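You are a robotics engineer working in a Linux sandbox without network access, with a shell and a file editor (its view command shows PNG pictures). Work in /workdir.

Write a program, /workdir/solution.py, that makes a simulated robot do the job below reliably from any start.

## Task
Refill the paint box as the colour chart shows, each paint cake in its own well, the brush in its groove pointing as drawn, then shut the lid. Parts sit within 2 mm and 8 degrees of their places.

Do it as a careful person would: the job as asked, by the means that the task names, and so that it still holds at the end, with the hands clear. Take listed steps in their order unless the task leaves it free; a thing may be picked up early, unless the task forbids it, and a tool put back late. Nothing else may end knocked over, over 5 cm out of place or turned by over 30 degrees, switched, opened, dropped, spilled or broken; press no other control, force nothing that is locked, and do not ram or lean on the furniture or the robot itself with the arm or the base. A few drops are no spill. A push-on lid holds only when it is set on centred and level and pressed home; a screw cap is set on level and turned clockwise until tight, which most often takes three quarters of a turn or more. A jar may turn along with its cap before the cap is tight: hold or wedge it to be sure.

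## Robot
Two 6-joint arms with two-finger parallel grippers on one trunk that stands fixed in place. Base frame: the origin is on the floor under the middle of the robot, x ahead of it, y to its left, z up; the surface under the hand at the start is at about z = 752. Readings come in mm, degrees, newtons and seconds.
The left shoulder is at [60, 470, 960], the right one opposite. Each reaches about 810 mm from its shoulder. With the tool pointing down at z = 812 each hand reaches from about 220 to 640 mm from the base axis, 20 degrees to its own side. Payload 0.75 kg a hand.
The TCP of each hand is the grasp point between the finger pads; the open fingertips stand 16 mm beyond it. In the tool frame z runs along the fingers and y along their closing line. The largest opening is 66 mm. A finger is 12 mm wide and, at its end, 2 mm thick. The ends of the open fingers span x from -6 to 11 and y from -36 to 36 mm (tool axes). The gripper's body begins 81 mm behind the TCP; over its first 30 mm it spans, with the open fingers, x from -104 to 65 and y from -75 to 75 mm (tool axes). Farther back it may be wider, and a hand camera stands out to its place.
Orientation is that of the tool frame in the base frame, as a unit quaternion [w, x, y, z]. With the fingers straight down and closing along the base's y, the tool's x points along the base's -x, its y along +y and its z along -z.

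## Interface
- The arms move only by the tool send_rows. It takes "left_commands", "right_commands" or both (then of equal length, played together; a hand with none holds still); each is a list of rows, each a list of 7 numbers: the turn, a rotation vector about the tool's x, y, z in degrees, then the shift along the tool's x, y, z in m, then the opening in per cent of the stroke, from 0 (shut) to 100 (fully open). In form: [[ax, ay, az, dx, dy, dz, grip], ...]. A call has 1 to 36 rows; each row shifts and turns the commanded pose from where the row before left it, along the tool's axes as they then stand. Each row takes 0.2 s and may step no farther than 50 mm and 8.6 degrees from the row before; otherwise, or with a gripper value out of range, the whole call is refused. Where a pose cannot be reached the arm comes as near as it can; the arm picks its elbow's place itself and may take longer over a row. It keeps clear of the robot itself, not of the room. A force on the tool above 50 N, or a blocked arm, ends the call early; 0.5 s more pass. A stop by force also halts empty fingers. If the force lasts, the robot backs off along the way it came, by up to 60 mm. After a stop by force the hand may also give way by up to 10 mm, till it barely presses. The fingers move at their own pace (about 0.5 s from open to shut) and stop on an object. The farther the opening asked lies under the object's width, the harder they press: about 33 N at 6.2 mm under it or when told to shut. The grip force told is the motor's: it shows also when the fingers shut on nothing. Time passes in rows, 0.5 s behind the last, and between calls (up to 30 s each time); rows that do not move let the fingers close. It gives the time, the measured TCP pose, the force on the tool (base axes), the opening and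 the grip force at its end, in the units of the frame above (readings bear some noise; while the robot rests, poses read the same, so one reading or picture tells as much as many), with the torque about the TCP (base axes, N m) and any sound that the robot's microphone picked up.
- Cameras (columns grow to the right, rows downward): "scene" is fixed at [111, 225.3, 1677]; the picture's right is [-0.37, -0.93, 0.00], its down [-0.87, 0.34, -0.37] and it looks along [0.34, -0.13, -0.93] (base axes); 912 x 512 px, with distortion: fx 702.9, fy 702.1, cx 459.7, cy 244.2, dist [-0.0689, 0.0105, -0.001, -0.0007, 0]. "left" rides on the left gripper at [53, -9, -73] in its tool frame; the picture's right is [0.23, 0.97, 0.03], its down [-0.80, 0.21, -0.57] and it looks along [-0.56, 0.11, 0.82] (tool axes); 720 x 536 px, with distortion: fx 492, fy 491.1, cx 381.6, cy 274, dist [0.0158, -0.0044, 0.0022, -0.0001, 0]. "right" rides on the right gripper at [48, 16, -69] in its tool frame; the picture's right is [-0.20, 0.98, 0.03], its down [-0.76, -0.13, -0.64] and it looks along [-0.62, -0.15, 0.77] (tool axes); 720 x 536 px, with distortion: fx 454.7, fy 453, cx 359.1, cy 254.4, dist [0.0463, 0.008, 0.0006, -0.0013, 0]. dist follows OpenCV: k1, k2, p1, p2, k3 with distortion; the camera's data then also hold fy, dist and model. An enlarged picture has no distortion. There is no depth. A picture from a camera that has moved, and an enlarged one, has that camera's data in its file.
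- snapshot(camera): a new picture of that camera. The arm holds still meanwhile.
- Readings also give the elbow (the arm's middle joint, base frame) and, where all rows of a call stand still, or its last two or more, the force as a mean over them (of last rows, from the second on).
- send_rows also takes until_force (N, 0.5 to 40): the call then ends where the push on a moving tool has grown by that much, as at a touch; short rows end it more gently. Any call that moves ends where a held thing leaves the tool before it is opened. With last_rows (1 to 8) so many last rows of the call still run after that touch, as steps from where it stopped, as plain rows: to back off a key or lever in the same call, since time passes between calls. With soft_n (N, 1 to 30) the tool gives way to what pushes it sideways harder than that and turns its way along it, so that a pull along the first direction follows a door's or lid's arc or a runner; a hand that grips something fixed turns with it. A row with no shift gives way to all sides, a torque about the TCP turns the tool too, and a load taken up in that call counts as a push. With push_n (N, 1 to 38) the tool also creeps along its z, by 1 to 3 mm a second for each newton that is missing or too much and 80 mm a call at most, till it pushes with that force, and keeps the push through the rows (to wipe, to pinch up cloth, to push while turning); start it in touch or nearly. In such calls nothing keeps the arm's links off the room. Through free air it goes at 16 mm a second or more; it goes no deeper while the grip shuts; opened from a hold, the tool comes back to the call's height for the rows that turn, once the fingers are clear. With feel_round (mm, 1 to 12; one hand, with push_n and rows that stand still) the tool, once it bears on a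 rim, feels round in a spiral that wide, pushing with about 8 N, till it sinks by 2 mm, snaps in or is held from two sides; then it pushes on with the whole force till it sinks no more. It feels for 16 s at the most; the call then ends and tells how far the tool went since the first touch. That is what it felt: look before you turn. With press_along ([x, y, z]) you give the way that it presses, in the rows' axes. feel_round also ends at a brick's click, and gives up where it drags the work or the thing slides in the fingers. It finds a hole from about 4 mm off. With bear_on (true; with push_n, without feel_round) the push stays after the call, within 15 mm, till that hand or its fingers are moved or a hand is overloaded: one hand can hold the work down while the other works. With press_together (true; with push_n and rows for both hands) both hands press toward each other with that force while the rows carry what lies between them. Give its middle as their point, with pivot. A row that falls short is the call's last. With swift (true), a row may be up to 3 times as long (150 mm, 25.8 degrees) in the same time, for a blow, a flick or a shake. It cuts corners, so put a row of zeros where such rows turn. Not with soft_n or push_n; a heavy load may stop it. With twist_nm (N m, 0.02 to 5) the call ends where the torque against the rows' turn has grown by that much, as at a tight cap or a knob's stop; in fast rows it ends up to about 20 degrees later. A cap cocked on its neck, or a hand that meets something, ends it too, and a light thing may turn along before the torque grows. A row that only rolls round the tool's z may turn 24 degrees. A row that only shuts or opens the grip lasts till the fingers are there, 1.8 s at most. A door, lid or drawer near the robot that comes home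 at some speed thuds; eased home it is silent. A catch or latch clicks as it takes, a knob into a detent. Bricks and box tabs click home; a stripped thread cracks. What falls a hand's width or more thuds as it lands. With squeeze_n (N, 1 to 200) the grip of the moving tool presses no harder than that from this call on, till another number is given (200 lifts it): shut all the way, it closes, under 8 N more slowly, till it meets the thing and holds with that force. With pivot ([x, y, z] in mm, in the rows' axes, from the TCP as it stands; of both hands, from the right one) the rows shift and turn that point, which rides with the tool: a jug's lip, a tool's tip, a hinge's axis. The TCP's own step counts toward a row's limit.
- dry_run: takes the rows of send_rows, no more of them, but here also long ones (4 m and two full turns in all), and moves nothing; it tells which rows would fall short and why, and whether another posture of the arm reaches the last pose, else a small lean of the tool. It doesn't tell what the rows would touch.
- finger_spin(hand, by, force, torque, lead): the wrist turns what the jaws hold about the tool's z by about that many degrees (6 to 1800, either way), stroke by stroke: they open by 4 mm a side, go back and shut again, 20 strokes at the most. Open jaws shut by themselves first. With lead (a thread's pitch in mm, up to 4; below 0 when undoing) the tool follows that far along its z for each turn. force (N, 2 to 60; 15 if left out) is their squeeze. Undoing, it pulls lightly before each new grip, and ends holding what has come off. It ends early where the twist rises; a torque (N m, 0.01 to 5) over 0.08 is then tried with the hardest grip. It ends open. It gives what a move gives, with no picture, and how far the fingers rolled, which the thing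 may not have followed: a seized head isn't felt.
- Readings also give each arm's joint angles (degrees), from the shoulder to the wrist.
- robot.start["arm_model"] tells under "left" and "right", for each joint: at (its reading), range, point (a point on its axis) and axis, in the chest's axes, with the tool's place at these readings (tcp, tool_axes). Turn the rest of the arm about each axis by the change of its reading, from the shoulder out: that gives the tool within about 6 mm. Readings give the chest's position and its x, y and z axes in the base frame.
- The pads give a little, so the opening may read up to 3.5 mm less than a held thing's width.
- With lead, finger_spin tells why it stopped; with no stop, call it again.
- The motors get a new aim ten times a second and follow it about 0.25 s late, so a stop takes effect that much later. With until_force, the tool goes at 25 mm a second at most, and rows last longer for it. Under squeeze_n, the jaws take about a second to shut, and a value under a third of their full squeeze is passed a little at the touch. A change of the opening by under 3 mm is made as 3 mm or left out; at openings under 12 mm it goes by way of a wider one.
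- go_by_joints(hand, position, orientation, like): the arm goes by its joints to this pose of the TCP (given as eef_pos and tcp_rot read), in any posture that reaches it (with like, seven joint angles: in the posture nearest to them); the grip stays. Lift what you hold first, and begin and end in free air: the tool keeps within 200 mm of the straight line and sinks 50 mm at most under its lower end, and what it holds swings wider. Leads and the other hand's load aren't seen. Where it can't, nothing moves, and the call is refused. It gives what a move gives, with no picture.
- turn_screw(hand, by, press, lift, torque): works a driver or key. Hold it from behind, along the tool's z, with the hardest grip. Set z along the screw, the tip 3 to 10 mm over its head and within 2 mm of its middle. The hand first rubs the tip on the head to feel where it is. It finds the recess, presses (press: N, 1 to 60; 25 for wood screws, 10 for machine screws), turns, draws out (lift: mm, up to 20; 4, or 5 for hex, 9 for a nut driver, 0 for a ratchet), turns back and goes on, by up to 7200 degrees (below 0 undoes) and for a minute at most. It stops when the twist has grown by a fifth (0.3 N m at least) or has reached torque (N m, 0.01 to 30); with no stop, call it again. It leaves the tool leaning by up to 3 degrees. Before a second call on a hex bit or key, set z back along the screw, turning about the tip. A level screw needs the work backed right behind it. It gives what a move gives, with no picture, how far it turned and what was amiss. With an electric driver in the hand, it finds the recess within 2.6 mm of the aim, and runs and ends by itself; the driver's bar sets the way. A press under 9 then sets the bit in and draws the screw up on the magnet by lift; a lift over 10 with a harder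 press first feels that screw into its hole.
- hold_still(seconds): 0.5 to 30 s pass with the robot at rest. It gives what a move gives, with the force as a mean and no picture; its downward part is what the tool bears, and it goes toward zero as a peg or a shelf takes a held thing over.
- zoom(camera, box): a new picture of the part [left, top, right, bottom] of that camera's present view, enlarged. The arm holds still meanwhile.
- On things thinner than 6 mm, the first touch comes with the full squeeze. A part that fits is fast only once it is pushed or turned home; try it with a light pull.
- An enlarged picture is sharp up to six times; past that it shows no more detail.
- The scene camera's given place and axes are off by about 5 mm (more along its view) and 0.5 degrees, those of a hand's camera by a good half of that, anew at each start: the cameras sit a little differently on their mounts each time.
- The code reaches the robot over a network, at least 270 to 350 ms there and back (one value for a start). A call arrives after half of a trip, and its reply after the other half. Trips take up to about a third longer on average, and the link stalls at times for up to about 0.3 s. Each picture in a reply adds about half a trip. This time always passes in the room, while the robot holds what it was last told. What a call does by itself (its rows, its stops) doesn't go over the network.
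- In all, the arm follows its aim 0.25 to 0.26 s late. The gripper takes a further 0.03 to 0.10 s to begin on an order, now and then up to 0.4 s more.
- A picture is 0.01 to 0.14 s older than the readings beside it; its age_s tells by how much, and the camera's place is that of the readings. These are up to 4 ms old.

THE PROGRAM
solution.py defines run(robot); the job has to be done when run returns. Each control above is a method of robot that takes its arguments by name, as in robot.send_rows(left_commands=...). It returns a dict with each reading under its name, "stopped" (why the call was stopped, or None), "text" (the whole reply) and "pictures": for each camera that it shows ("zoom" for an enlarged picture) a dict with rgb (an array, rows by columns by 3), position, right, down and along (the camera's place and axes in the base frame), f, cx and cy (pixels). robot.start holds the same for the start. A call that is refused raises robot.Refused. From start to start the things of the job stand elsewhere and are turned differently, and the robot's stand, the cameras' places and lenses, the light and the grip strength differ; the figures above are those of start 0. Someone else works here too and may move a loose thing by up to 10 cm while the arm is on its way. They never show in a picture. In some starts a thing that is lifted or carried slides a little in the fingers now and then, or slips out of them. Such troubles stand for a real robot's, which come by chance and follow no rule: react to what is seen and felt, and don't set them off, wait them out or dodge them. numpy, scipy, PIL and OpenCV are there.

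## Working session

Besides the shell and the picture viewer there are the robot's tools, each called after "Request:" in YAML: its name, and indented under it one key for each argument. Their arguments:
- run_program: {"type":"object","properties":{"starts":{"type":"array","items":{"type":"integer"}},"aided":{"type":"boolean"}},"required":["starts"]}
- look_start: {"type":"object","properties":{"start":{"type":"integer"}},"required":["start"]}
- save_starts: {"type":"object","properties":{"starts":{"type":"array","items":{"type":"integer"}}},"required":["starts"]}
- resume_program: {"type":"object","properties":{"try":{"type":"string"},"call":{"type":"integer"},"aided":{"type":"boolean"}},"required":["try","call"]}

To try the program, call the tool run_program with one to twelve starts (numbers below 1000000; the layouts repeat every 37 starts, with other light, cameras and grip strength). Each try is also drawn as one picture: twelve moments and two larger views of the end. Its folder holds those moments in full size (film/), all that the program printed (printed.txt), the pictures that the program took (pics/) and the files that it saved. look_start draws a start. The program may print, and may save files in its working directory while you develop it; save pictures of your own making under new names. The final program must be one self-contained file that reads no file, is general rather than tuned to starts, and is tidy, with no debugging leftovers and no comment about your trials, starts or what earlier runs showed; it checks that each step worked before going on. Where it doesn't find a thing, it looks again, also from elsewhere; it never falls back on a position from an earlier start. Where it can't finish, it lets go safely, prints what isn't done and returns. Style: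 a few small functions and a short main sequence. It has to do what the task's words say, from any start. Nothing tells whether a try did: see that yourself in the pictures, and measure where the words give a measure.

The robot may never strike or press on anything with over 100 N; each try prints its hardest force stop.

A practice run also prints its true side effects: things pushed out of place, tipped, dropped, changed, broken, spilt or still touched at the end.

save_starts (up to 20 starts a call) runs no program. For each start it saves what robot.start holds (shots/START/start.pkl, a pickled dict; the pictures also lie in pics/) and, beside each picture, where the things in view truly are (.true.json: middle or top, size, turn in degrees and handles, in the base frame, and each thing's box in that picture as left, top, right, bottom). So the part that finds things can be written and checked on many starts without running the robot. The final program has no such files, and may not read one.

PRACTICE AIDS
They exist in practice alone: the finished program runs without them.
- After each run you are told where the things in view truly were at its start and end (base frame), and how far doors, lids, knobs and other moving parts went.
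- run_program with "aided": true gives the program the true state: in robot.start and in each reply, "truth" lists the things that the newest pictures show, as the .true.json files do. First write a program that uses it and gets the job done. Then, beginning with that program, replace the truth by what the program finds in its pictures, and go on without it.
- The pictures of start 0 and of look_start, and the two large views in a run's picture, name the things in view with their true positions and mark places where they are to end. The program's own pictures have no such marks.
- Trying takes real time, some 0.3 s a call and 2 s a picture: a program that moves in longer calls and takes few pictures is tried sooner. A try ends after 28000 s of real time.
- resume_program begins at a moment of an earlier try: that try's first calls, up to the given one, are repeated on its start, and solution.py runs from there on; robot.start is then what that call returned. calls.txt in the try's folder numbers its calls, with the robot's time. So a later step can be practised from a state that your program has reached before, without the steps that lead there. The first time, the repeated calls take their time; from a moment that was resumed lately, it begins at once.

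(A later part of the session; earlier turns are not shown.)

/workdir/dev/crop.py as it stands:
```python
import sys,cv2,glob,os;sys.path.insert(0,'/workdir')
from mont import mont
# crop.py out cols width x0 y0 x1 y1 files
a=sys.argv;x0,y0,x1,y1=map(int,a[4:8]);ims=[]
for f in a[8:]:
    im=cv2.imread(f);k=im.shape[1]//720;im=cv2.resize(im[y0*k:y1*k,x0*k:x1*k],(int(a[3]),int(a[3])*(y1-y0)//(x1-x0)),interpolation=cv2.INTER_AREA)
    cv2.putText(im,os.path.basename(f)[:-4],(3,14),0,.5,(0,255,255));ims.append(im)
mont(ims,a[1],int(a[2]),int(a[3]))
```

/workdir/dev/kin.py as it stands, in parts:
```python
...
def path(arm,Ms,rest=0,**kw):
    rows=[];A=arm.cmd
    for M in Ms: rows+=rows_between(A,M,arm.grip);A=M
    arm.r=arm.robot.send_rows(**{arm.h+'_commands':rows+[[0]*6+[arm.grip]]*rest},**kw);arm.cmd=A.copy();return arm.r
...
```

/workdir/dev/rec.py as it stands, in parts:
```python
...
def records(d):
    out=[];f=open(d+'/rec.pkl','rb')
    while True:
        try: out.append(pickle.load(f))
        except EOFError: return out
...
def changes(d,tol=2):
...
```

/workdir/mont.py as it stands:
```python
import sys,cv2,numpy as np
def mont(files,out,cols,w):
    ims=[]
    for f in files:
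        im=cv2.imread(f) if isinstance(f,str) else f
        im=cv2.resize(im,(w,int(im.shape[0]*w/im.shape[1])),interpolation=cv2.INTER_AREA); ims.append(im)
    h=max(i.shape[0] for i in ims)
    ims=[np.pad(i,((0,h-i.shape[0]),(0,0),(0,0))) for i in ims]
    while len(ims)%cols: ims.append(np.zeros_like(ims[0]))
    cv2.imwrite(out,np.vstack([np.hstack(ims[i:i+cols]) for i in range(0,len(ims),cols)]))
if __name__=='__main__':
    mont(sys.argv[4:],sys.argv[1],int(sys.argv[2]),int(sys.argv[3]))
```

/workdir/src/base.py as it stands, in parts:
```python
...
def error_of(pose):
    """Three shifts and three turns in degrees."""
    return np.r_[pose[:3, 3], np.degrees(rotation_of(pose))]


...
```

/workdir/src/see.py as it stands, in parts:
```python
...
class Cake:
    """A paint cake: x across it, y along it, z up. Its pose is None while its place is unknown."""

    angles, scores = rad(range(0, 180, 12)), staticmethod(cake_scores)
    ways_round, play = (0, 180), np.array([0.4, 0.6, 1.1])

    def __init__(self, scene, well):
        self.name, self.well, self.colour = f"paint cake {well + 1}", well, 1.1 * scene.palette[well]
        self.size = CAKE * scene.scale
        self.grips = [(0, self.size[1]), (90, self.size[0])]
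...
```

```bash
cd /workdir; for s in 0 29 3 5 7 8; do echo == $s; grep -E "shut|miss|RESULT|TROUBLE" runs/021_start$s/log.txt | awk '/shut/{sh=$0} /miss/{m=$0;n++} /RESULT/{print sh " |" n m " | " $0; n=0} /TROUBLE/{ if ($0 !~ /get down/) print; n=0}' | sed -e 's/paint cake //g; s/  */ /g' | cut -c1-230; done
```

```text
== 0
121 TROUBLE 11 11 is not where it was
189 shut 10.90 11.42 [-0.00 -2.26 0.06] |4209 miss [0.32 0.26 0.66 0.03 0.07 0.11] | 212 RESULT 3 [-0.11 1.12 10.00] yaw 0 tilt 0 box [426.0, 161.0, 760.0] 90
219 shut 11.10 11.42 [0.00 1.57 0.73] |3228 miss [0.06 0.39 -0.44 0.14 -0.21 0.20] | 231 RESULT 11 [-0.66 -0.45 10.00] yaw 0 tilt 0 box [426.0, 163.0, 760.0] 90
242 shut 26.90 26.69 [-0.98 0.00 0.20] |4265 miss [-0.31 0.33 1.07 -0.01 0.21 -0.03] | 268 RESULT 9 [-0.11 -0.45 10.00] yaw 0 tilt 0 box [426.0, 163.0, 760.0] 90
270 TROUBLE 12 12 is not where it was
289 shut 11.10 11.42 [0.00 1.51 0.76] |3299 miss [-0.30 -0.65 -0.22 -0.01 0.10 -0.13] | 302 RESULT 12 [-1.43 0.55 10.00] yaw 0 tilt 0 box [426.0, 162.0, 760.0] 90
352 TROUBLE 6 6 is not where it was
363 TROUBLE 6 6 is not where it was
413 shut 11.10 11.42 [0.00 0.60 1.04] |5441 miss [-0.29 0.04 -0.34 0.15 0.03 0.02] | 444 RESULT 4 [0.11 1.12 10.00] yaw -1 tilt 0 box [424.0, 163.0, 760.0] 90
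493 shut 11.10 11.42 [0.00 0.11 0.41] |4511 miss [-0.46 -0.12 -0.27 -0.16 0.20 -0.01] | 514 RESULT 7 [0.43 0.55 10.00] yaw 0 tilt 0 box [424.0, 163.0, 760.0] 90
651 TROUBLE 1 1 could not be lined up
727 shut 4.20 5.24 [2.88 0.00 0.28] |5751 miss [0.01 0.44 -0.87 0.17 -0.05 -0.09] | 754 RESULT the brush [-0.78 0.98 13.00] yaw -1 tilt 0 box [427.0, 174.0, 760.0] 91
== 29
79 shut 11.50 11.82 [0.00 3.54 0.17] |7109 miss [-0.04 -0.09 -0.04 -0.07 -0.17 0.06] | 112 RESULT 6 [-0.70 1.42 12.00] yaw 0 tilt 0 box [426.0, 271.0, 752.0] -168
119 shut 11.50 11.82 [-0.00 -1.42 -0.51] |4141 miss [0.44 0.15 0.03 0.04 -0.16 0.00] | 144 RESULT 1 [0.42 1.47 12.00] yaw 1 tilt 0 box [426.0, 271.0, 752.0] -168
151 shut 11.50 11.82 [0.00 2.28 -0.13] |4167 miss [0.24 -0.54 0.37 -0.11 -0.08 0.02] | 170 RESULT 8 [0.54 1.00 12.00] yaw -2 tilt 0 box [426.0, 271.0, 752.0] -168
181 shut 11.50 11.82 [-0.00 -1.60 0.32] |5206 miss [0.09 -0.07 -0.22 0.09 -0.07 0.10] | 209 RESULT 3 [0.07 -0.00 12.00] yaw 0 tilt 0 box [426.0, 271.0, 752.0] -168
272 shut 11.50 11.82 [0.00 2.83 -0.19] |3287 miss [-0.39 0.40 0.17 0.10 0.14 -0.06] | 290 RESULT 7 [0.61 1.25 12.00] yaw 0 tilt 0 box [426.0, 271.0, 752.0] -168
488 TROUBLE 4 4 is not where it was
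499 TROUBLE 4 4 is not where it was
523 shut 11.50 11.82 [-0.00 -0.34 0.38] |3537 miss [0.23 0.41 -0.35 -0.00 -0.16 -0.16] | 540 RESULT 5 [0.14 0.48 12.00] yaw 0 tilt 0 box [426.0, 271.0, 752.0] -168
543 TROUBLE 12 12 is not where it was
574 TROUBLE 12 12 is not where it was
665 TROUBLE the brush the brush is not where it was
676 TROUBLE the brush the brush is not where it was
== 3
72 TROUBLE 3 3 is not where it was
94 shut 11.20 11.65 [0.00 1.77 -0.22] |4113 miss [0.37 0.19 -0.56 0.08 -0.04 -0.04] | 116 RESULT 3 [0.98 1.37 11.00] yaw 0 tilt 0 box [366.0, 129.0, 753.0] 79
118 TROUBLE 6 6 is not where it was
132 TROUBLE 6 6 is not where it was
158 shut 27.30 27.24 [0.08 0.00 0.62] |6191 miss [0.04 0.64 0.11 0.18 0.13 -0.14] | 194 RESULT 9 [0.22 1.52 11.00] yaw 0 tilt 0 box [364.0, 129.0, 753.0] 78
196 TROUBLE 11 11 is not where it was
209 TROUBLE 11 11 is not where it was
266 shut 11.20 11.65 [-0.00 -1.07 0.69] |3280 miss [-0.17 0.59 -0.17 0.08 -0.08 -0.07] | 283 RESULT 4 [0.41 0.09 11.00] yaw 0 tilt 0 box [365.0, 129.0, 753.0] 79
291 shut 11.20 11.65 [-0.00 -0.82 0.75] |9345 miss [-0.50 0.47 -0.56 0.32 -0.11 -0.28] | 348 RESULT 12 [1.45 0.64 13.00] yaw -90 tilt 90 box [360.0, 118.0, 753.0] 80
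356 shut 27.30 27.24 [-0.22 0.00 0.31] |3365 miss [0.32 0.14 -0.48 0.23 -0.39 0.08] | 368 RESULT 10 [0.22 0.42 11.00] yaw 0 tilt 0 box [362.0, 118.0, 753.0] 80
375 shut 27.30 27.24 [-1.95 0.00 0.18] |6406 miss [-0.22 -0.10 -0.33 0.15 0.34 -0.11] | 409 RESULT 8 [-0.03 0.36 11.00] yaw 1 tilt 0 box [362.0, 118.0, 753.0] 80
409 TROUBLE 2 2 cannot be reached
433 shut 11.20 11.65 [-0.00 -1.19 0.24] |4448 miss [-0.27 0.63 -0.20 0.12 0.05 0.16] | 451 RESULT 7 [-0.24 0.83 11.00] yaw 1 tilt 0 box [362.0, 118.0, 753.0] 80
475 shut 11.20 11.65 [-0.00 -1.36 0.45] |8504 miss [-0.11 -0.24 -1.00 -0.07 0.03 -0.06] | 507 RESULT 5 [-0.20 0.24 11.00] yaw 1 tilt 0 box [362.0, 119.0, 753.0] 80
510 TROUBLE 1 1 is not where it was
522 TROUBLE 1 1 is not where it was
534 TROUBLE the brush the brush is not where it was
545 TROUBLE the brush the brush is not where it was
== 5
75 shut 11.90 12.03 [0.00 1.88 -0.02] |492 miss [-0.44 0.00 0.65 -0.02 0.01 0.01] | 95 RESULT 12 [-1.25 2.34 11.00] yaw 1 tilt 0 box [533.0, 167.0, 760.0] 91
129 shut 11.90 12.03 [-0.00 -0.11 0.11] |6155 miss [-0.29 0.39 0.15 0.07 0.04 -0.01] | 158 RESULT 10 [-0.64 0.05 11.00] yaw 1 tilt 0 box [533.0, 167.0, 760.0] 91
160 TROUBLE 8 8 is not where it was
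174 TROUBLE 8 8 is not where it was
237 shut 11.90 12.03 [0.00 0.87 -0.25] |8270 miss [-0.38 -0.20 -0.28 -0.07 -0.09 0.12] | 273 RESULT 5 [-0.86 1.58 11.00] yaw 2 tilt 0 box [533.0, 167.0, 760.0] 91
304 shut 11.90 12.03 [0.00 2.03 -0.28] |4320 miss [-0.15 0.39 0.47 -0.01 -0.03 -0.00] | 323 RESULT 3 [-0.24 0.30 11.00] yaw 1 tilt 0 box [533.0, 167.0, 760.0] 91
374 TROUBLE 1 1 is not where it was
387 TROUBLE 1 1 is not where it was
430 shut 11.90 12.03 [0.00 0.36 0.09] |5455 miss [-0.11 0.15 0.23 0.01 -0.16 0.01] | 458 RESULT 4 [-1.05 0.95 11.00] yaw 0 tilt 0 box [533.0, 167.0, 760.0] 91
486 shut 11.90 12.03 [-0.00 -1.42 0.05] |6508 miss [0.41 -0.34 0.73 0.08 0.01 0.04] | 511 RESULT 6 [0.31 1.20 14.00] yaw 87 tilt 90 box [533.0, 168.0, 760.0] 91
511 TROUBLE 11 11 cannot be reached
587 TROUBLE 2 2 could not be lined up
627 shut 11.90 12.03 [0.00 0.99 -0.65] |5652 miss [-0.17 0.43 0.19 0.12 -0.02 0.12] | 655 RESULT 9 [3.20 1.35 14.00] yaw 88 tilt 90 box [533.0, 168.0, 760.0] 91
664 TROUBLE 2 2 is not where it was
675 shut 4.40 5.52 [3.22 0.00 -0.57] |4698 miss [-0.43 -0.39 0.04 0.05 0.15 0.10] | 701 RESULT the brush [-5.78 0.88 14.00] yaw 0 tilt 0 box [533.0, 168.0, 760.0] 91
== 7
71 TROUBLE 10 10 is not where it was
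84 TROUBLE 10 10 is not where it was
107 TROUBLE 5 the paint box has moved
== 8
66 TROUBLE 4 4 is not where it was
79 TROUBLE 4 4 is not where it was
120 shut 11.80 12.02 [-0.00 -0.96 -0.50] |3134 miss [-0.14 -0.10 -0.31 -0.08 0.07 -0.09] | 137 RESULT 2 [-0.10 1.02 11.00] yaw -1 tilt 0 box [442.0, 174.0, 753.0] -67
170 shut 11.80 12.02 [0.00 0.73 0.29] |3179 miss [-0.05 0.21 0.16 -0.10 -0.03 -0.27] | 182 RESULT 9 [-0.45 0.44 11.00] yaw 0 tilt 0 box [442.0, 174.0, 753.0] -67
193 shut 11.80 12.02 [0.00 0.35 0.11] |5223 miss [0.29 -0.68 -0.11 -0.04 -0.12 -0.01] | 226 RESULT 10 [-145.90 159.81 3.00] yaw 85 tilt 0 box [443.0, 173.0, 753.0] -67
259 shut 11.80 12.02 [0.00 0.47 -0.55] |4277 miss [0.12 0.05 -0.35 0.07 -0.20 0.17] | 280 RESULT 6 [0.02 0.39 11.00] yaw 1 tilt 0 box [443.0, 173.0, 753.0] -67
354 TROUBLE 8 8 is not where it was
371 shut 28.30 28.10 [-1.24 0.00 -0.17] |6403 miss [0.10 -0.53 -0.25 -0.22 -0.02 -0.16] | 406 RESULT 8 [0.67 0.11 11.00] yaw 0 tilt 0 box [443.0, 173.0, 753.0] -67
413 shut 11.80 12.02 [0.00 4.24 -0.30] |3423 miss [-0.02 -0.55 -0.03 -0.04 -0.14 0.05] | 426 RESULT 1 [0.63 -0.23 11.00] yaw 0 tilt 0 box [443.0, 173.0, 753.0] -67
454 shut 11.80 12.02 [-0.00 -0.86 0.43] |5474 miss [0.35 -0.49 0.01 -0.08 0.00 0.01] | 477 RESULT 12 [0.27 0.79 11.00] yaw 0 tilt 0 box [443.0, 173.0, 753.0] -67
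510 shut 11.80 12.02 [0.00 0.76 -0.43] |3520 miss [-0.31 -0.53 0.02 0.11 -0.17 -0.19] | 523 RESULT 3 [0.62 0.57 11.00] yaw -1 tilt 0 box [443.0, 173.0, 753.0] -67
531 TROUBLE 11 11 is not where it was
```

```bash
cd /workdir; mkdir -p v; F=""; for sc in 0:121 0:270 0:352 29:488 29:543 29:665 3:72 3:118 3:196 3:510 3:534 5:160 5:374 7:71 8:66 8:354; do s=${sc%:*}; c=${sc#*:}; f=$(printf "runs/021_start$s/dbg/%04d_track.jpg" $c); F="$F $f"; grep -E "^$c +track" runs/021_start$s/log.txt | sed "s/^/$s: /"; done; python dev/crop.py v/a1.png 4 480 0 0 720 536 $F
```

```text
0: 121   track [4.71 -3.42 0.16 88.18] 0.15 0.85 0.31 0.02
0: 270   track [1.08 -0.71 0.50 -1.22] 0.31 0.04 0.03 1.37
0: 352   track [19.23 -29.89 0.06 13.64] 0.12 0.23 0.66 0.07
29: 488   track [-11.00 -11.00 0.00 -8.30] 0.00 0.00 1.00 nan
29: 543   track [-11.00 -11.00 0.00 -8.30] 0.00 0.00 1.00 nan
29: 665   track [9.58 3.08 0.03 -7.43] 0.13 0.22 0.00 nan
3: 72   track [-10.92 -24.87 -0.14 -13.06] 0.33 0.53 0.61 0.72
3: 118   track [0.32 -0.87 0.27 -1.12] 0.26 0.05 0.08 nan
3: 196   track [-6.09 -26.85 0.04 -86.80] 0.16 0.30 0.34 0.12
3: 510   track [0.52 -0.37 -0.00 1.44] 0.24 0.12 0.05 0.56
3: 534   track [9.27 -0.99 0.05 2.73] 0.23 0.26 0.00 nan
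5: 160   track [-11.00 -11.00 -0.00 -8.15] 0.00 0.00 1.00 nan
5: 374   track [-11.00 -11.00 0.00 -8.15] 0.00 0.00 1.00 nan
7: 71   track [29.34 23.26 0.00 -24.68] 0.12 0.20 0.66 nan
8: 66   track [7.45 -19.19 0.06 39.99] 0.16 0.34 0.51 0.21
8: 354   track [4.60 4.60 -0.00 -8.16] 0.00 0.63 0.60 0.02
```

View /workdir/v/a1.png

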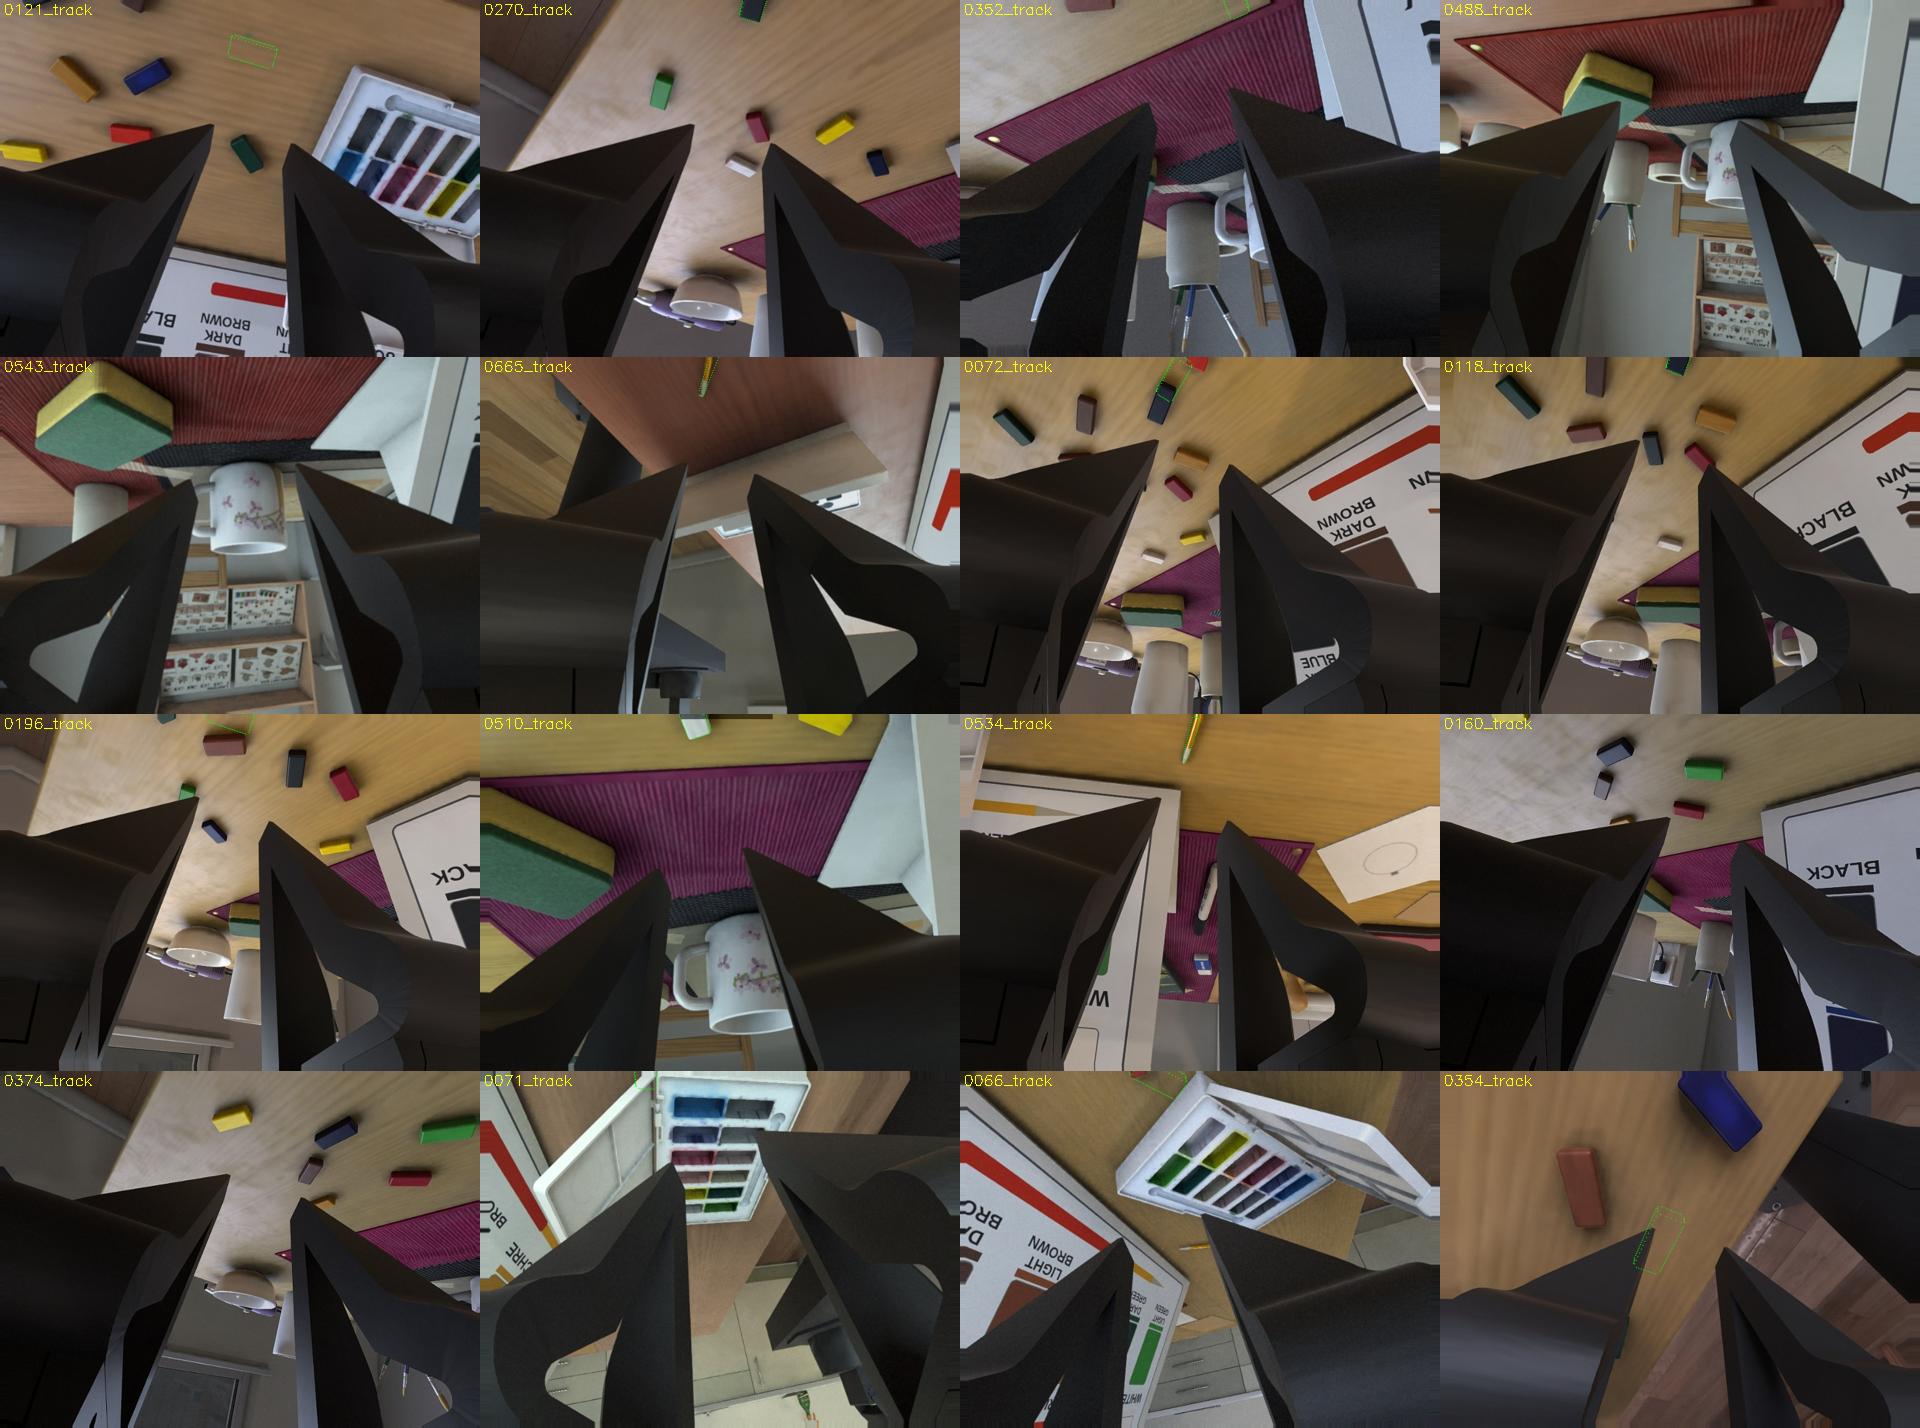

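```bash
cd /workdir; awk '$1>=484 && $1<=511' runs/021_start5/log.txt | grep -v settle | cut -c1-120; echo; awk '$1>=625 && $1<=655' runs/021_start5/log.txt | grep -v settle| cut -c1-120; d=runs/021_start5/dbg; ls $d | awk -F_ '($1>=485&&$1<=511)||($1>=626&&$1<=655)' | tr '\n' ' '; python dev/crop.py v/a1.png 4 480 200 40 560 340 $d/0485* $d/0489* $d/0508* $d/0511* $d/0626* $d/0630* $d/0652* $d/0655*
```

```text
484   felt True -0.88 -0.55 [0.73 -0.98 -0.04 -0.04 -0.15 0.18]
485   track [0.07 0.11 -0.04 -0.04] 0.70 0.30 0.19 1.39
486   shut 11.90 12.03 [-0.00 -1.42 0.05]
489   held [2.22 0.21 0.02 -0.07 -0.03 -0.12] 0.28 0.27 11.90
492   box [0.75 -1.35 -0.00 -0.36 -0.20 0.05] 0.80 0.02 0.03
492   held [0.22 0.13 -0.02 -0.06 -0.05 -0.15] 0.40 0.17 11.90
492   miss [-0.75 1.33 110.05 0.51 0.24 0.20]
494   box [0.17 -0.07 -0.22 0.23 0.01 -0.03] 0.43 0.01 0.05
494   held [0.20 0.12 0.00 -0.08 -0.04 -0.33] 0.35 0.22 11.90
494   miss [-1.82 -1.28 7.18 -0.43 0.29 0.28]
502   box [-0.15 -0.44 0.06 -0.11 0.01 -0.24] 0.37 0.03 0.05
502   held [0.77 -0.01 0.02 -0.09 -0.07 0.09] 0.22 0.35 11.90
502   miss [1.30 0.59 2.22 0.07 -0.10 0.39]
504   box [-0.02 -0.05 0.01 0.04 -0.03 -0.01] 0.38 0.02 0.05
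504   held [0.76 -0.02 0.01 -0.08 -0.05 0.01] 0.26 0.31 11.90
504   miss [0.91 0.01 1.13 0.15 -0.09 0.04]
506   box [0.04 -0.03 -0.03 0.00 0.00 0.01] 0.35 0.03 0.05
506   held [0.80 0.05 0.02 -0.10 -0.09 -0.08] 0.28 0.29 11.90
506   miss [0.53 -0.21 0.76 0.11 -0.01 0.02]
508   box [-0.18 0.17 -0.12 -0.02 0.05 -0.02] 0.37 0.02 0.05
508   held [0.80 0.03 0.02 -0.09 -0.09 -0.11] 0.27 0.30 11.90
508   miss [0.41 -0.34 0.73 0.08 0.01 0.04]
511 RESULT paint cake 6 [0.31 1.20 14.00] yaw 87 tilt 90 box [533.0, 168.0, 760.0] 91
511 CARRY paint cake 11 inf left 28.11 -40.00 True
511 TROUBLE paint cake 11 paint cake 11 cannot be reached

625   felt True 1.09 -1.15 [0.05 -2.87 2.08 -0.54 -0.16 0.13]
626   track [0.47 -1.29 -0.07 -0.13] 0.63 0.37 0.24 0.37
627   shut 11.90 12.03 [0.00 0.99 -0.65]
630   held [-1.81 -0.11 -0.00 0.04 0.05 -0.18] 0.34 0.05 11.90
632   box [0.09 -0.04 -0.13 0.37 -0.17 -0.07] 0.79 0.04 0.07
632   held [-0.00 -0.03 -0.03 0.00 -0.16 0.05] 0.33 0.07 11.90
632   miss [-1.96 -0.15 111.08 -0.53 0.27 0.08]
634   box [-0.02 0.06 -0.07 -0.31 0.03 0.05] 0.45 0.01 0.02
634   held [-0.10 -0.06 -0.03 0.01 -0.11 -0.07] 0.27 0.13 11.90
634   miss [-0.31 0.01 8.01 0.47 -0.14 -0.06]
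641   box [-0.28 0.18 0.10 -0.03 0.03 -0.10] 0.36 0.01 0.02
641   held [0.12 -0.07 -0.03 -0.01 -0.11 -0.23] 0.26 0.14 11.90
641   miss [0.74 0.24 0.65 0.12 -0.30 0.54]
649   box [0.14 0.03 0.07 0.00 -0.01 0.01] 0.39 0.01 0.02
649   held [0.11 -0.10 -0.02 0.01 -0.14 -0.43] 0.29 0.11 11.90
649   miss [-0.44 1.04 0.53 0.26 0.02 0.12]
652   box [-0.33 -0.08 0.06 -0.01 -0.01 -0.00] 0.35 0.01 0.02
652   held [0.13 -0.09 -0.03 0.00 -0.11 -0.35] 0.25 0.15 11.90
652   miss [-0.17 0.43 0.19 0.12 -0.02 0.12]
655 RESULT paint cake 9 [3.20 1.35 14.00] yaw 88 tilt 90 box [533.0, 168.0, 760.0] 91
655 CARRY paint cake 2 3.41 right 28.11 -32.00 False
0485_track.jpg 0489_held.jpg 0492_held.jpg 0494_held.jpg 0502_held.jpg 0504_held.jpg 0506_held.jpg 0508_held.jpg 0511_after.jpg 0626_track.jpg 0630_held.jpg 0632_held.jpg 0634_held.jpg 0641_held.jpg 0649_held.jpg 0652_held.jpg 0655_after.jpg 
```

View /workdir/v/a1.png

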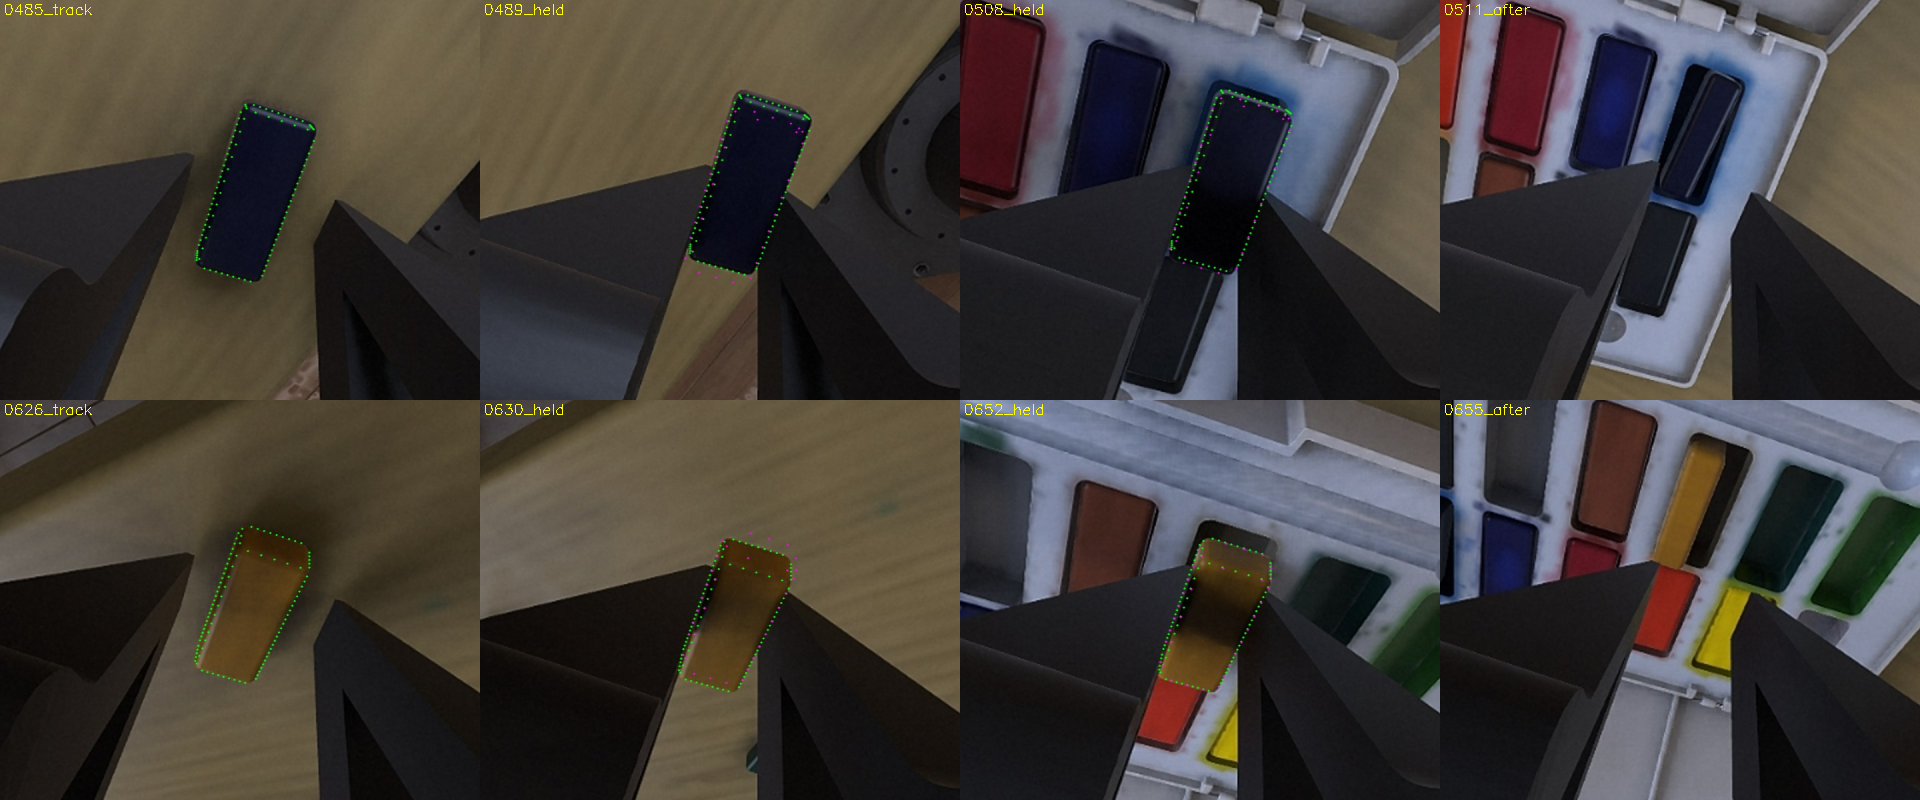

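```bash
cd /workdir; cat > t28.py <<'E'
import sys,re;sys.path[:0]=['dev']
from h import *
def P(r,s): 
    T=np.eye(4);T[:3,:3]=Rotation.from_quat(np.roll(r[s+'_tcp_rot'],-1)).as_matrix();T[:3,3]=r[s+'_eef_pos'];return T
for s in (0,29,5,8,3):
    R=rec.records(f'runs/021_start{s}');print('start',s)
    for l in open(f'runs/021_start{s}/log.txt'):
        if 'RESULT' in l:
            i=int(l.split()[0])-2;n,k,r=R[i];side='left' if 'left_commands' in k else 'right'
            j=i-1
            while 'left_eef_pos' not in R[j][2]: j-=1
            p=R[j][2]
            print(i,error_of(inv(P(p,side))@P(r,side))[:3],np.array(p[side+'_ft_force']),np.array(r[side+'_ft_force']),r[side+'_grip_width'],l.split('RESULT')[1].split('box')[0][-40:])
E
OMP_NUM_THREADS=1 python t28.py | cut -c1-260
```

```text
start 0
210 [0.11 0.40 0.03] [-2.80  4.40  1.70] [-0.90  1.70  0.90] 16.0  cake 3 [-0.11 1.12 10.00] yaw 0 tilt 0 
229 [-0.17  0.51 -0.04] [-0.50  0.00  3.10] [-0.10  0.30  3.60] 16.2 ake 11 [-0.66 -0.45 10.00] yaw 0 tilt 0 
266 [-1.71 -0.59 -0.16] [ 1.60 -1.60  0.40] [ 3.00 -3.40  0.00] 31.7 cake 9 [-0.11 -0.45 10.00] yaw 0 tilt 0 
300 [ 0.24  0.89 -0.05] [-4.30  4.90  2.70] [-1.40  2.70  0.20] 16.2 cake 12 [-1.43 0.55 10.00] yaw 0 tilt 0 
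442 [-0.10 -0.09 -0.00] [ 4.20 -1.60  0.80] [ 4.20 -3.30 -0.80] 16.0  cake 4 [0.11 1.12 10.00] yaw -1 tilt 0 
512 [-0.62 -0.28  0.28] [-2.20  1.80 -0.40] [ 1.70 -0.70 -1.60] 16.2 t cake 7 [0.43 0.55 10.00] yaw 0 tilt 0 
752 [ 0.82  0.67 -0.30] [-1.80  1.80  0.70] [-2.40  2.20  0.20] 12.2  brush [-0.78 0.98 13.00] yaw -1 tilt 0 
start 29
110 [ 0.37 -0.74 -0.00] [-6.40  3.70  1.00] [ 1.90 -1.30 -0.30] 16.6  cake 6 [-0.70 1.42 12.00] yaw 0 tilt 0 
142 [-0.07 -0.12 -0.01] [-0.20 -0.50 -0.10] [ 0.40 -0.20 -0.40] 16.6 t cake 1 [0.42 1.47 12.00] yaw 1 tilt 0 
168 [0.44 0.31 0.01] [-3.40  1.90  0.60] [-0.40 -0.10 -0.40] 16.6  cake 8 [0.54 1.00 12.00] yaw -2 tilt 0 
207 [ 0.70 -0.35  0.01] [ 4.70 -3.20 -3.20] [ 0.90 -0.10 -0.20] 16.6  cake 3 [0.07 -0.00 12.00] yaw 0 tilt 0 
288 [-0.31  0.03  0.06] [-2.70  3.40  0.90] [ 1.40 -1.50  0.60] 16.6 t cake 7 [0.61 1.25 12.00] yaw 0 tilt 0 
538 [-0.04  0.94 -0.78] [-3.90  2.40 -0.80] [-4.60  2.10 -0.90] 16.6 t cake 5 [0.14 0.48 12.00] yaw 0 tilt 0 
start 5
93 [0.42 0.72 0.83] [ 1.20 -1.50  0.00] [-2.10  0.50 -0.20] 16.7 cake 12 [-1.25 2.34 11.00] yaw 1 tilt 0 
156 [0.58 0.34 0.60] [ 6.30 -3.60 -1.30] [-2.00  2.00 -0.80] 16.7 cake 10 [-0.64 0.05 11.00] yaw 1 tilt 0 
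271 [-0.22 -0.71  0.25] [-8.90  6.70  2.00] [ 5.20 -3.40  0.00] 16.7  cake 5 [-0.86 1.58 11.00] yaw 2 tilt 0 
321 [-0.48  0.98 -0.63] [ 9.60 -6.50 -3.90] [ 6.60 -4.50 -2.90] 16.7  cake 3 [-0.24 0.30 11.00] yaw 1 tilt 0 
456 [ 0.01 -0.10  0.00] [-1.20  0.50 -0.60] [-2.00  2.00 -0.80] 16.7  cake 4 [-1.05 0.95 11.00] yaw 0 tilt 0 
509 [-0.20 -0.31  0.06] [-5.40  5.00  2.10] [ 1.40 -1.00 -0.40] 16.7 cake 6 [0.31 1.20 14.00] yaw 87 tilt 90 
653 [-0.40 -0.32 -0.02] [-6.30  5.40  0.40] [ 3.50 -0.90 -0.60] 16.7 cake 9 [3.20 1.35 14.00] yaw 88 tilt 90 
699 [-0.18 -0.41 -0.30] [ 0.50 -1.10 -0.90] [-1.00 -0.30 -0.50] 12.3 e brush [-5.78 0.88 14.00] yaw 0 tilt 0 
start 8
135 [-0.19 -1.55  0.16] [ 8.70 -6.10 -2.90] [ 3.30 -2.50 -2.40] 16.7 cake 2 [-0.10 1.02 11.00] yaw -1 tilt 0 
180 [-0.11 -0.12  0.91] [-0.10  1.60  2.20] [-0.60  2.00  1.60] 16.7  cake 9 [-0.45 0.44 11.00] yaw 0 tilt 0 
224 [0.38 0.39 0.25] [-9.90  4.10  2.40] [-8.60  4.10  3.40] 16.7  10 [-145.90 159.81 3.00] yaw 85 tilt 0 
278 [-0.61  0.21  0.03] [ 2.00 -1.20 -3.10] [ 1.30 -2.20 -3.90] 16.7 t cake 6 [0.02 0.39 11.00] yaw 1 tilt 0 
404 [ 0.48 -0.50 -0.26] [ 3.30 -1.30 -0.50] [ 0.10 -0.90  0.20] 33.2 t cake 8 [0.67 0.11 11.00] yaw 0 tilt 0 
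424 [-0.61 -0.63 -0.24] [-4.80  2.90 -0.60] [-8.20  5.00 -0.20] 16.7  cake 1 [0.63 -0.23 11.00] yaw 0 tilt 0 
475 [-0.25 -0.38 -0.39] [-3.70  2.10  1.40] [-6.00  3.50  1.10] 16.7  cake 12 [0.27 0.79 11.00] yaw 0 tilt 0 
521 [ 0.28 -0.06  0.08] [ 0.50 -0.50  2.00] [0.60 0.20 1.80] 16.7  cake 3 [0.62 0.57 11.00] yaw -1 tilt 0 
start 3
114 [0.60 0.36 0.14] [ 5.00 -5.70 -3.50] [ 1.60 -1.70 -3.50] 16.4 t cake 3 [0.98 1.37 11.00] yaw 0 tilt 0 
192 [-0.41 -0.23  0.02] [-1.70  3.40  9.60] [ 0.60 -1.20  8.60] 32.5 t cake 9 [0.22 1.52 11.00] yaw 0 tilt 0 
281 [0.63 1.29 0.01] [ 2.00 -3.20 -1.30] [-2.00  1.80 -0.40] 16.4 t cake 4 [0.41 0.09 11.00] yaw 0 tilt 0 
346 [-0.05 -0.21 -0.30] [ 4.80 12.90 -4.10] [ 3.90  9.50 -3.40] 16.4 ke 12 [1.45 0.64 13.00] yaw -90 tilt 90 
366 [0.86 0.75 0.88] [-2.00 -1.20  2.00] [0.30 1.50 4.00] 32.5  cake 10 [0.22 0.42 11.00] yaw 0 tilt 0 
407 [ 0.10 -0.15  0.40] [ 2.40  7.10 -1.00] [ 5.60  8.60 -0.40] 32.5  cake 8 [-0.03 0.36 11.00] yaw 1 tilt 0 
449 [-0.24 -0.16  0.08] [-0.80  2.20 -0.90] [-0.10  0.40 -0.10] 16.4  cake 7 [-0.24 0.83 11.00] yaw 1 tilt 0 
505 [-0.83 -0.14 -1.23] [-2.80  3.20 -0.40] [-3.40  4.10 -0.60] 16.4  cake 5 [-0.20 0.24 11.00] yaw 1 tilt 0 
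```

```bash
cd /workdir; cat > t29.py <<'E'
import sys;sys.path[:0]=['dev']
import rec
for s in sys.argv[1:]:
    print(s);rec.changes('runs/'+s,4)
E
python t29.py 021_start{0,29,3,5,7,8} | grep -E "^021|box|chart|brush" | cut -c1-200 | sed -e 's/\.00*//g; s/  */ /g'; tail -12 runs/021_start8/log.txt | cut -c1-150;  awk '$1>=668 && $1<=701' runs/021_start5/log.txt | grep -v settle | cut -c1-120
```

```text
021_start0
652 -> 653 watercolour paint box [430, 163, 760] [432, 174, 760] 91 0 L [457 212 783] R [ 304 -460 1022] 1205.1
652 -> 653 paint box lid [503, 162, 805] [504, 176, 805] None None L [457 212 783] R [ 304 -460 1022] 1205.1
728 -> 729 pocket paintbrush [434, 306, 754] [434, 306, 793] 11 1 L [436 307 806] R [ 304 -461 1024] 1384.8
730 -> 731 pocket paintbrush [434, 306, 793] [396, 164, 876] 89 0 L [397 167 890] R [ 304 -461 1024] 1390.1
732 -> 733 pocket paintbrush [396, 164, 876] [399, 173, 776] 91 1 L [400 176 790] R [ 304 -461 1024] 1393.2
734 -> 735 pocket paintbrush [399, 173, 776] [399, 174, 770] 91 1 L [400 178 784] R [ 304 -461 1024] 1395.3
751 -> 752 pocket paintbrush [398, 175, 769] [394, 175, 765] 90 0 L [398 178 783] R [ 304 -461 1024] 1414.9
767 -> 768 paint box lid [499, 175, 805] [426, 175, 775] None None L [415 173 810] R [ 304 -461 1023] 1449.9
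021_start29
698 -> 699 watercolour paint box [426, 271, 752] [426, 275, 752] -168 0 L [432 254 802] R [ 306 -462 1026] 1477.8
698 -> 699 paint box lid [411, 344, 799] [426, 273, 768] None None L [432 254 802] R [ 306 -462 1026] 1477.8
703 -> 704 watercolour paint box [426, 275, 752] [425, 280, 752] -168 0 L [437 233 783] R [ 306 -462 1026] 1492.3
703 -> 704 paint box lid [426, 273, 768] [425, 277, 766] None None L [437 233 783] R [ 306 -462 1026] 1492.3
021_start3
568 -> 569 paint box lid [435, 107, 799] [362, 119, 768] None None L [353 129 800] R [ 298 -475 1019] 1094
021_start5
676 -> 677 pocket paintbrush [527, 341, 754] [527, 341, 792] 24 0 L [527 342 806] R [ 308 -471 1022] 1254.7
678 -> 679 pocket paintbrush [527, 341, 792] [499, 173, 883] 91 1 L [499 174 896] R [ 308 -471 1022] 1259.6
680 -> 681 pocket paintbrush [499, 173, 883] [498, 174, 782] 91 1 L [498 175 796] R [ 308 -471 1022] 1262.5
682 -> 683 pocket paintbrush [498, 174, 782] [499, 173, 773] 91 1 L [498 174 787] R [ 308 -471 1022] 1264.6
698 -> 699 pocket paintbrush [497, 174, 771] [498, 174, 765] 91 0 L [497 175 785] R [ 308 -471 1022] 1283.3
714 -> 715 watercolour paint box [533, 168, 760] [542, 167, 760] 92 0 L [504 174 815] R [ 308 -471 1022] 1319.4
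714 -> 715 pocket paintbrush [498, 174, 765] [512, 174, 769] 95 45 L [504 174 815] R [ 308 -471 1022] 1319.4
714 -> 715 paint box lid [609, 169, 808] [539, 167, 776] None None L [504 174 815] R [ 308 -471 1022] 1319.4
021_start7
021_start8
534 -> 535 watercolour paint box [443, 173, 753] [359, 138, 753] -69 0 L [ 476 376 1007] R [ 294 -468 1022] 1022.3
534 -> 535 pocket paintbrush [500, 284, 746] [403, 261, 746] -68 1 L [ 476 376 1007] R [ 294 -468 1022] 1022.3
523 -> 535 colour chart [624, 133, 879] [527, 85, 880] -68 0 L [ 476 376 1007] R [ 294 -468 1022] 1022.3
538 -> 539 colour chart [527, 85, 880] [608, 79, 881] -50 1 L [506 276 942] R [ 294 -468 1022] 1029.8
518   miss [-0.12 -0.55 8.47 0.29 -0.05 -0.19]
519    settle [-0.15 -0.01 -0.06 0.15 -0.12 -0.11]
520   box [0.01 0.40 0.00 -0.03 0.01 0.00] 0.75 0.04 0.04
520   held [0.21 -0.14 -0.01 0.02 -0.05 -0.61] 0.23 0.18 11.80
520   miss [-0.31 -0.53 0.02 0.11 -0.17 -0.19]
523 RESULT paint cake 3 [0.62 0.57 11.00] yaw -1 tilt 0 box [443.0, 173.0, 753.0] -67
523 CARRY paint cake 11 3.24 left 28.10 -32.00 False
525   track [23.72 -2.21 -0.21 69.87] 0.36 0.64 0.32 0.09
527   track [-1.76 0.24 0.00 0.05] 0.35 0.65 0.37 0.10
528   felt True 6.77 -0.41 [-0.81 1.45 7.17 0.03 0.16 0.17]
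531   track [0.32 0.97 -0.11 -4.22] 0.33 0.67 0.40 0.09
531 TROUBLE paint cake 11 paint cake 11 is not where it was
670   track [0.85 1.16 -0.46 0.49] 0.81 0.14 0.00 0.84
672   track [-0.53 -0.21 -0.09 -0.27] 0.88 0.12 0.00 1.05
673   felt True -1.67 1.09 [-2.58 -0.14 -2.67 0.07 0.17 -0.34]
674   track [1.25 0.27 0.02 0.00] 0.84 0.16 0.00 0.94
675   shut 4.40 5.52 [3.22 0.00 -0.57]
678   held [5.74 0.17 -0.00 0.00 -0.01 -0.09] 0.44 0.02 4.40
680   box [-0.03 -1.06 -0.07 0.29 -0.20 -0.12] 0.57 0.05 0.08
680   held [1.89 0.00 0.00 0.00 -0.02 0.04] 0.37 0.10 4.40
680   miss [0.20 2.61 110.82 0.06 -0.04 -0.10]
682   box [-0.02 0.16 -0.46 0.15 -0.19 -0.05] 0.36 0.02 0.05
682   held [1.20 0.01 -0.00 -0.00 -0.00 0.07] 0.40 0.05 4.40
682   miss [-0.27 0.63 10.88 -0.08 0.14 -0.08]
690   box [0.00 -0.13 0.31 0.00 0.09 0.02] 0.34 0.02 0.05
690   held [1.99 -0.06 0.01 0.00 -0.04 0.21] 0.40 0.07 4.40
690   miss [-0.27 1.07 0.69 0.23 -0.09 0.09]
698   box [-0.20 0.05 0.02 -0.02 -0.07 0.00] 0.34 0.02 0.05
698   held [2.13 0.06 0.01 -0.00 -0.04 0.02] 0.43 0.04 4.40
698   miss [-0.43 -0.39 0.04 0.05 0.15 0.10]
701 RESULT the brush [-5.78 0.88 14.00] yaw 0 tilt 0 box [533.0, 168.0, 760.0] 91
```

```bash
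cd /workdir; cat > t30.py <<'E'
import sys;sys.path[:0]=['dev']
import rec,numpy as np
R=rec.records('runs/021_start8')
for i in range(522,len(R)):
    n,k,r=R[i]
    print(i,n,len(k.get('left_commands',[])),r.get('left_eef_pos'),r.get('left_ft_force'),r.get('heard'),str(r.get('stopped'))[:40],[(t['name'][:10],t['centre'],t.get('yaw')) for t in r.get('truth',[]) if t['name'][:10] in('colour cha','watercolou','dark brown')] if n=='snapshot' else '')
E
python t30.py | cut -c1-250; ls runs/021_start8/pics/*.png | sort -t/ -k4 -n | tail -8; python dev/crop.py v/a1.png 4 480 0 0 720 536 $(ls runs/021_start8/pics/*.png | sort -t/ -k4 -n | tail -8)
```

```text
522 send_rows 5 [426.6, 159.2, 813.8] [-0.8, 0.0, -4.3] None None 
523 snapshot 0 None None None None [('watercolou', [443.0, 173.0, 753.0], -67.0), ('dark brown', [450.0, 187.0, 755.0], 112.0), ('colour cha', [624.0, 133.0, 879.0], -98.0)]
524 send_rows 36 [627.3, 458.0, 870.9] [1.5, -0.4, 2.2] None None 
525 snapshot 0 None None None None [('watercolou', [443.0, 173.0, 753.0], -67.0), ('dark brown', [450.0, 187.0, 755.0], 112.0)]
526 send_rows 23 [649.1, 444.9, 771.0] [-12.1, 2.9, 1.6] None None 
527 snapshot 0 None None None None [('watercolou', [443.0, 173.0, 753.0], -67.0), ('dark brown', [450.0, 187.0, 755.0], 112.0)]
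528 send_rows 22 [646.7, 444.6, 763.7] [0.9, -0.3, -0.2] None stopped in row 4 (left hand): the force  
529 go_by_joints 0 [646.1, 444.8, 763.4] [-7.5, 2.1, 0.1] None None 
530 send_rows 3 [649.5, 443.3, 771.4] [1.6, -0.7, -4.3] None None 
531 snapshot 0 None None None None [('watercolou', [443.0, 173.0, 753.0], -67.0), ('dark brown', [450.0, 187.0, 755.0], 112.0)]
532 snapshot 0 None None None None [('watercolou', [443.0, 173.0, 753.0], -67.0), ('dark brown', [450.0, 187.0, 755.0], 112.0)]
533 send_rows 2 [650.0, 443.2, 772.9] [7.4, -1.7, -3.6] None None 
534 send_rows 4 [651.0, 442.0, 804.0] [6.1, -2.1, -3.7] None None 
535 send_rows 32 [476.5, 375.5, 1007.0] [0.2, 0.7, -2.9] None None 
536 snapshot 0 None None None None [('watercolou', [359.0, 138.0, 753.0], -69.0), ('dark brown', [368.0, 152.0, 755.0], 111.0), ('colour cha', [527.0, 85.0, 880.0], -68.0)]
537 send_rows 7 [477.8, 327.6, 1005.9] [-9.2, 5.5, -2.6] None None 
538 snapshot 0 None None None None [('watercolou', [359.0, 138.0, 753.0], -69.0), ('dark brown', [368.0, 152.0, 755.0], 111.0), ('colour cha', [527.0, 85.0, 880.0], -68.0)]
539 send_rows 9 [506.1, 275.6, 942.1] [0.5, -2.2, 3.4] None stopped in row 9 (left hand): the force  
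runs/021_start8/pics/570_left.png
runs/021_start8/pics/573_left.png
runs/021_start8/pics/575_left.png
runs/021_start8/pics/578_left.png
runs/021_start8/pics/582_left.png
runs/021_start8/pics/583_left.png
runs/021_start8/pics/587_left.png
runs/021_start8/pics/589_left.png
```

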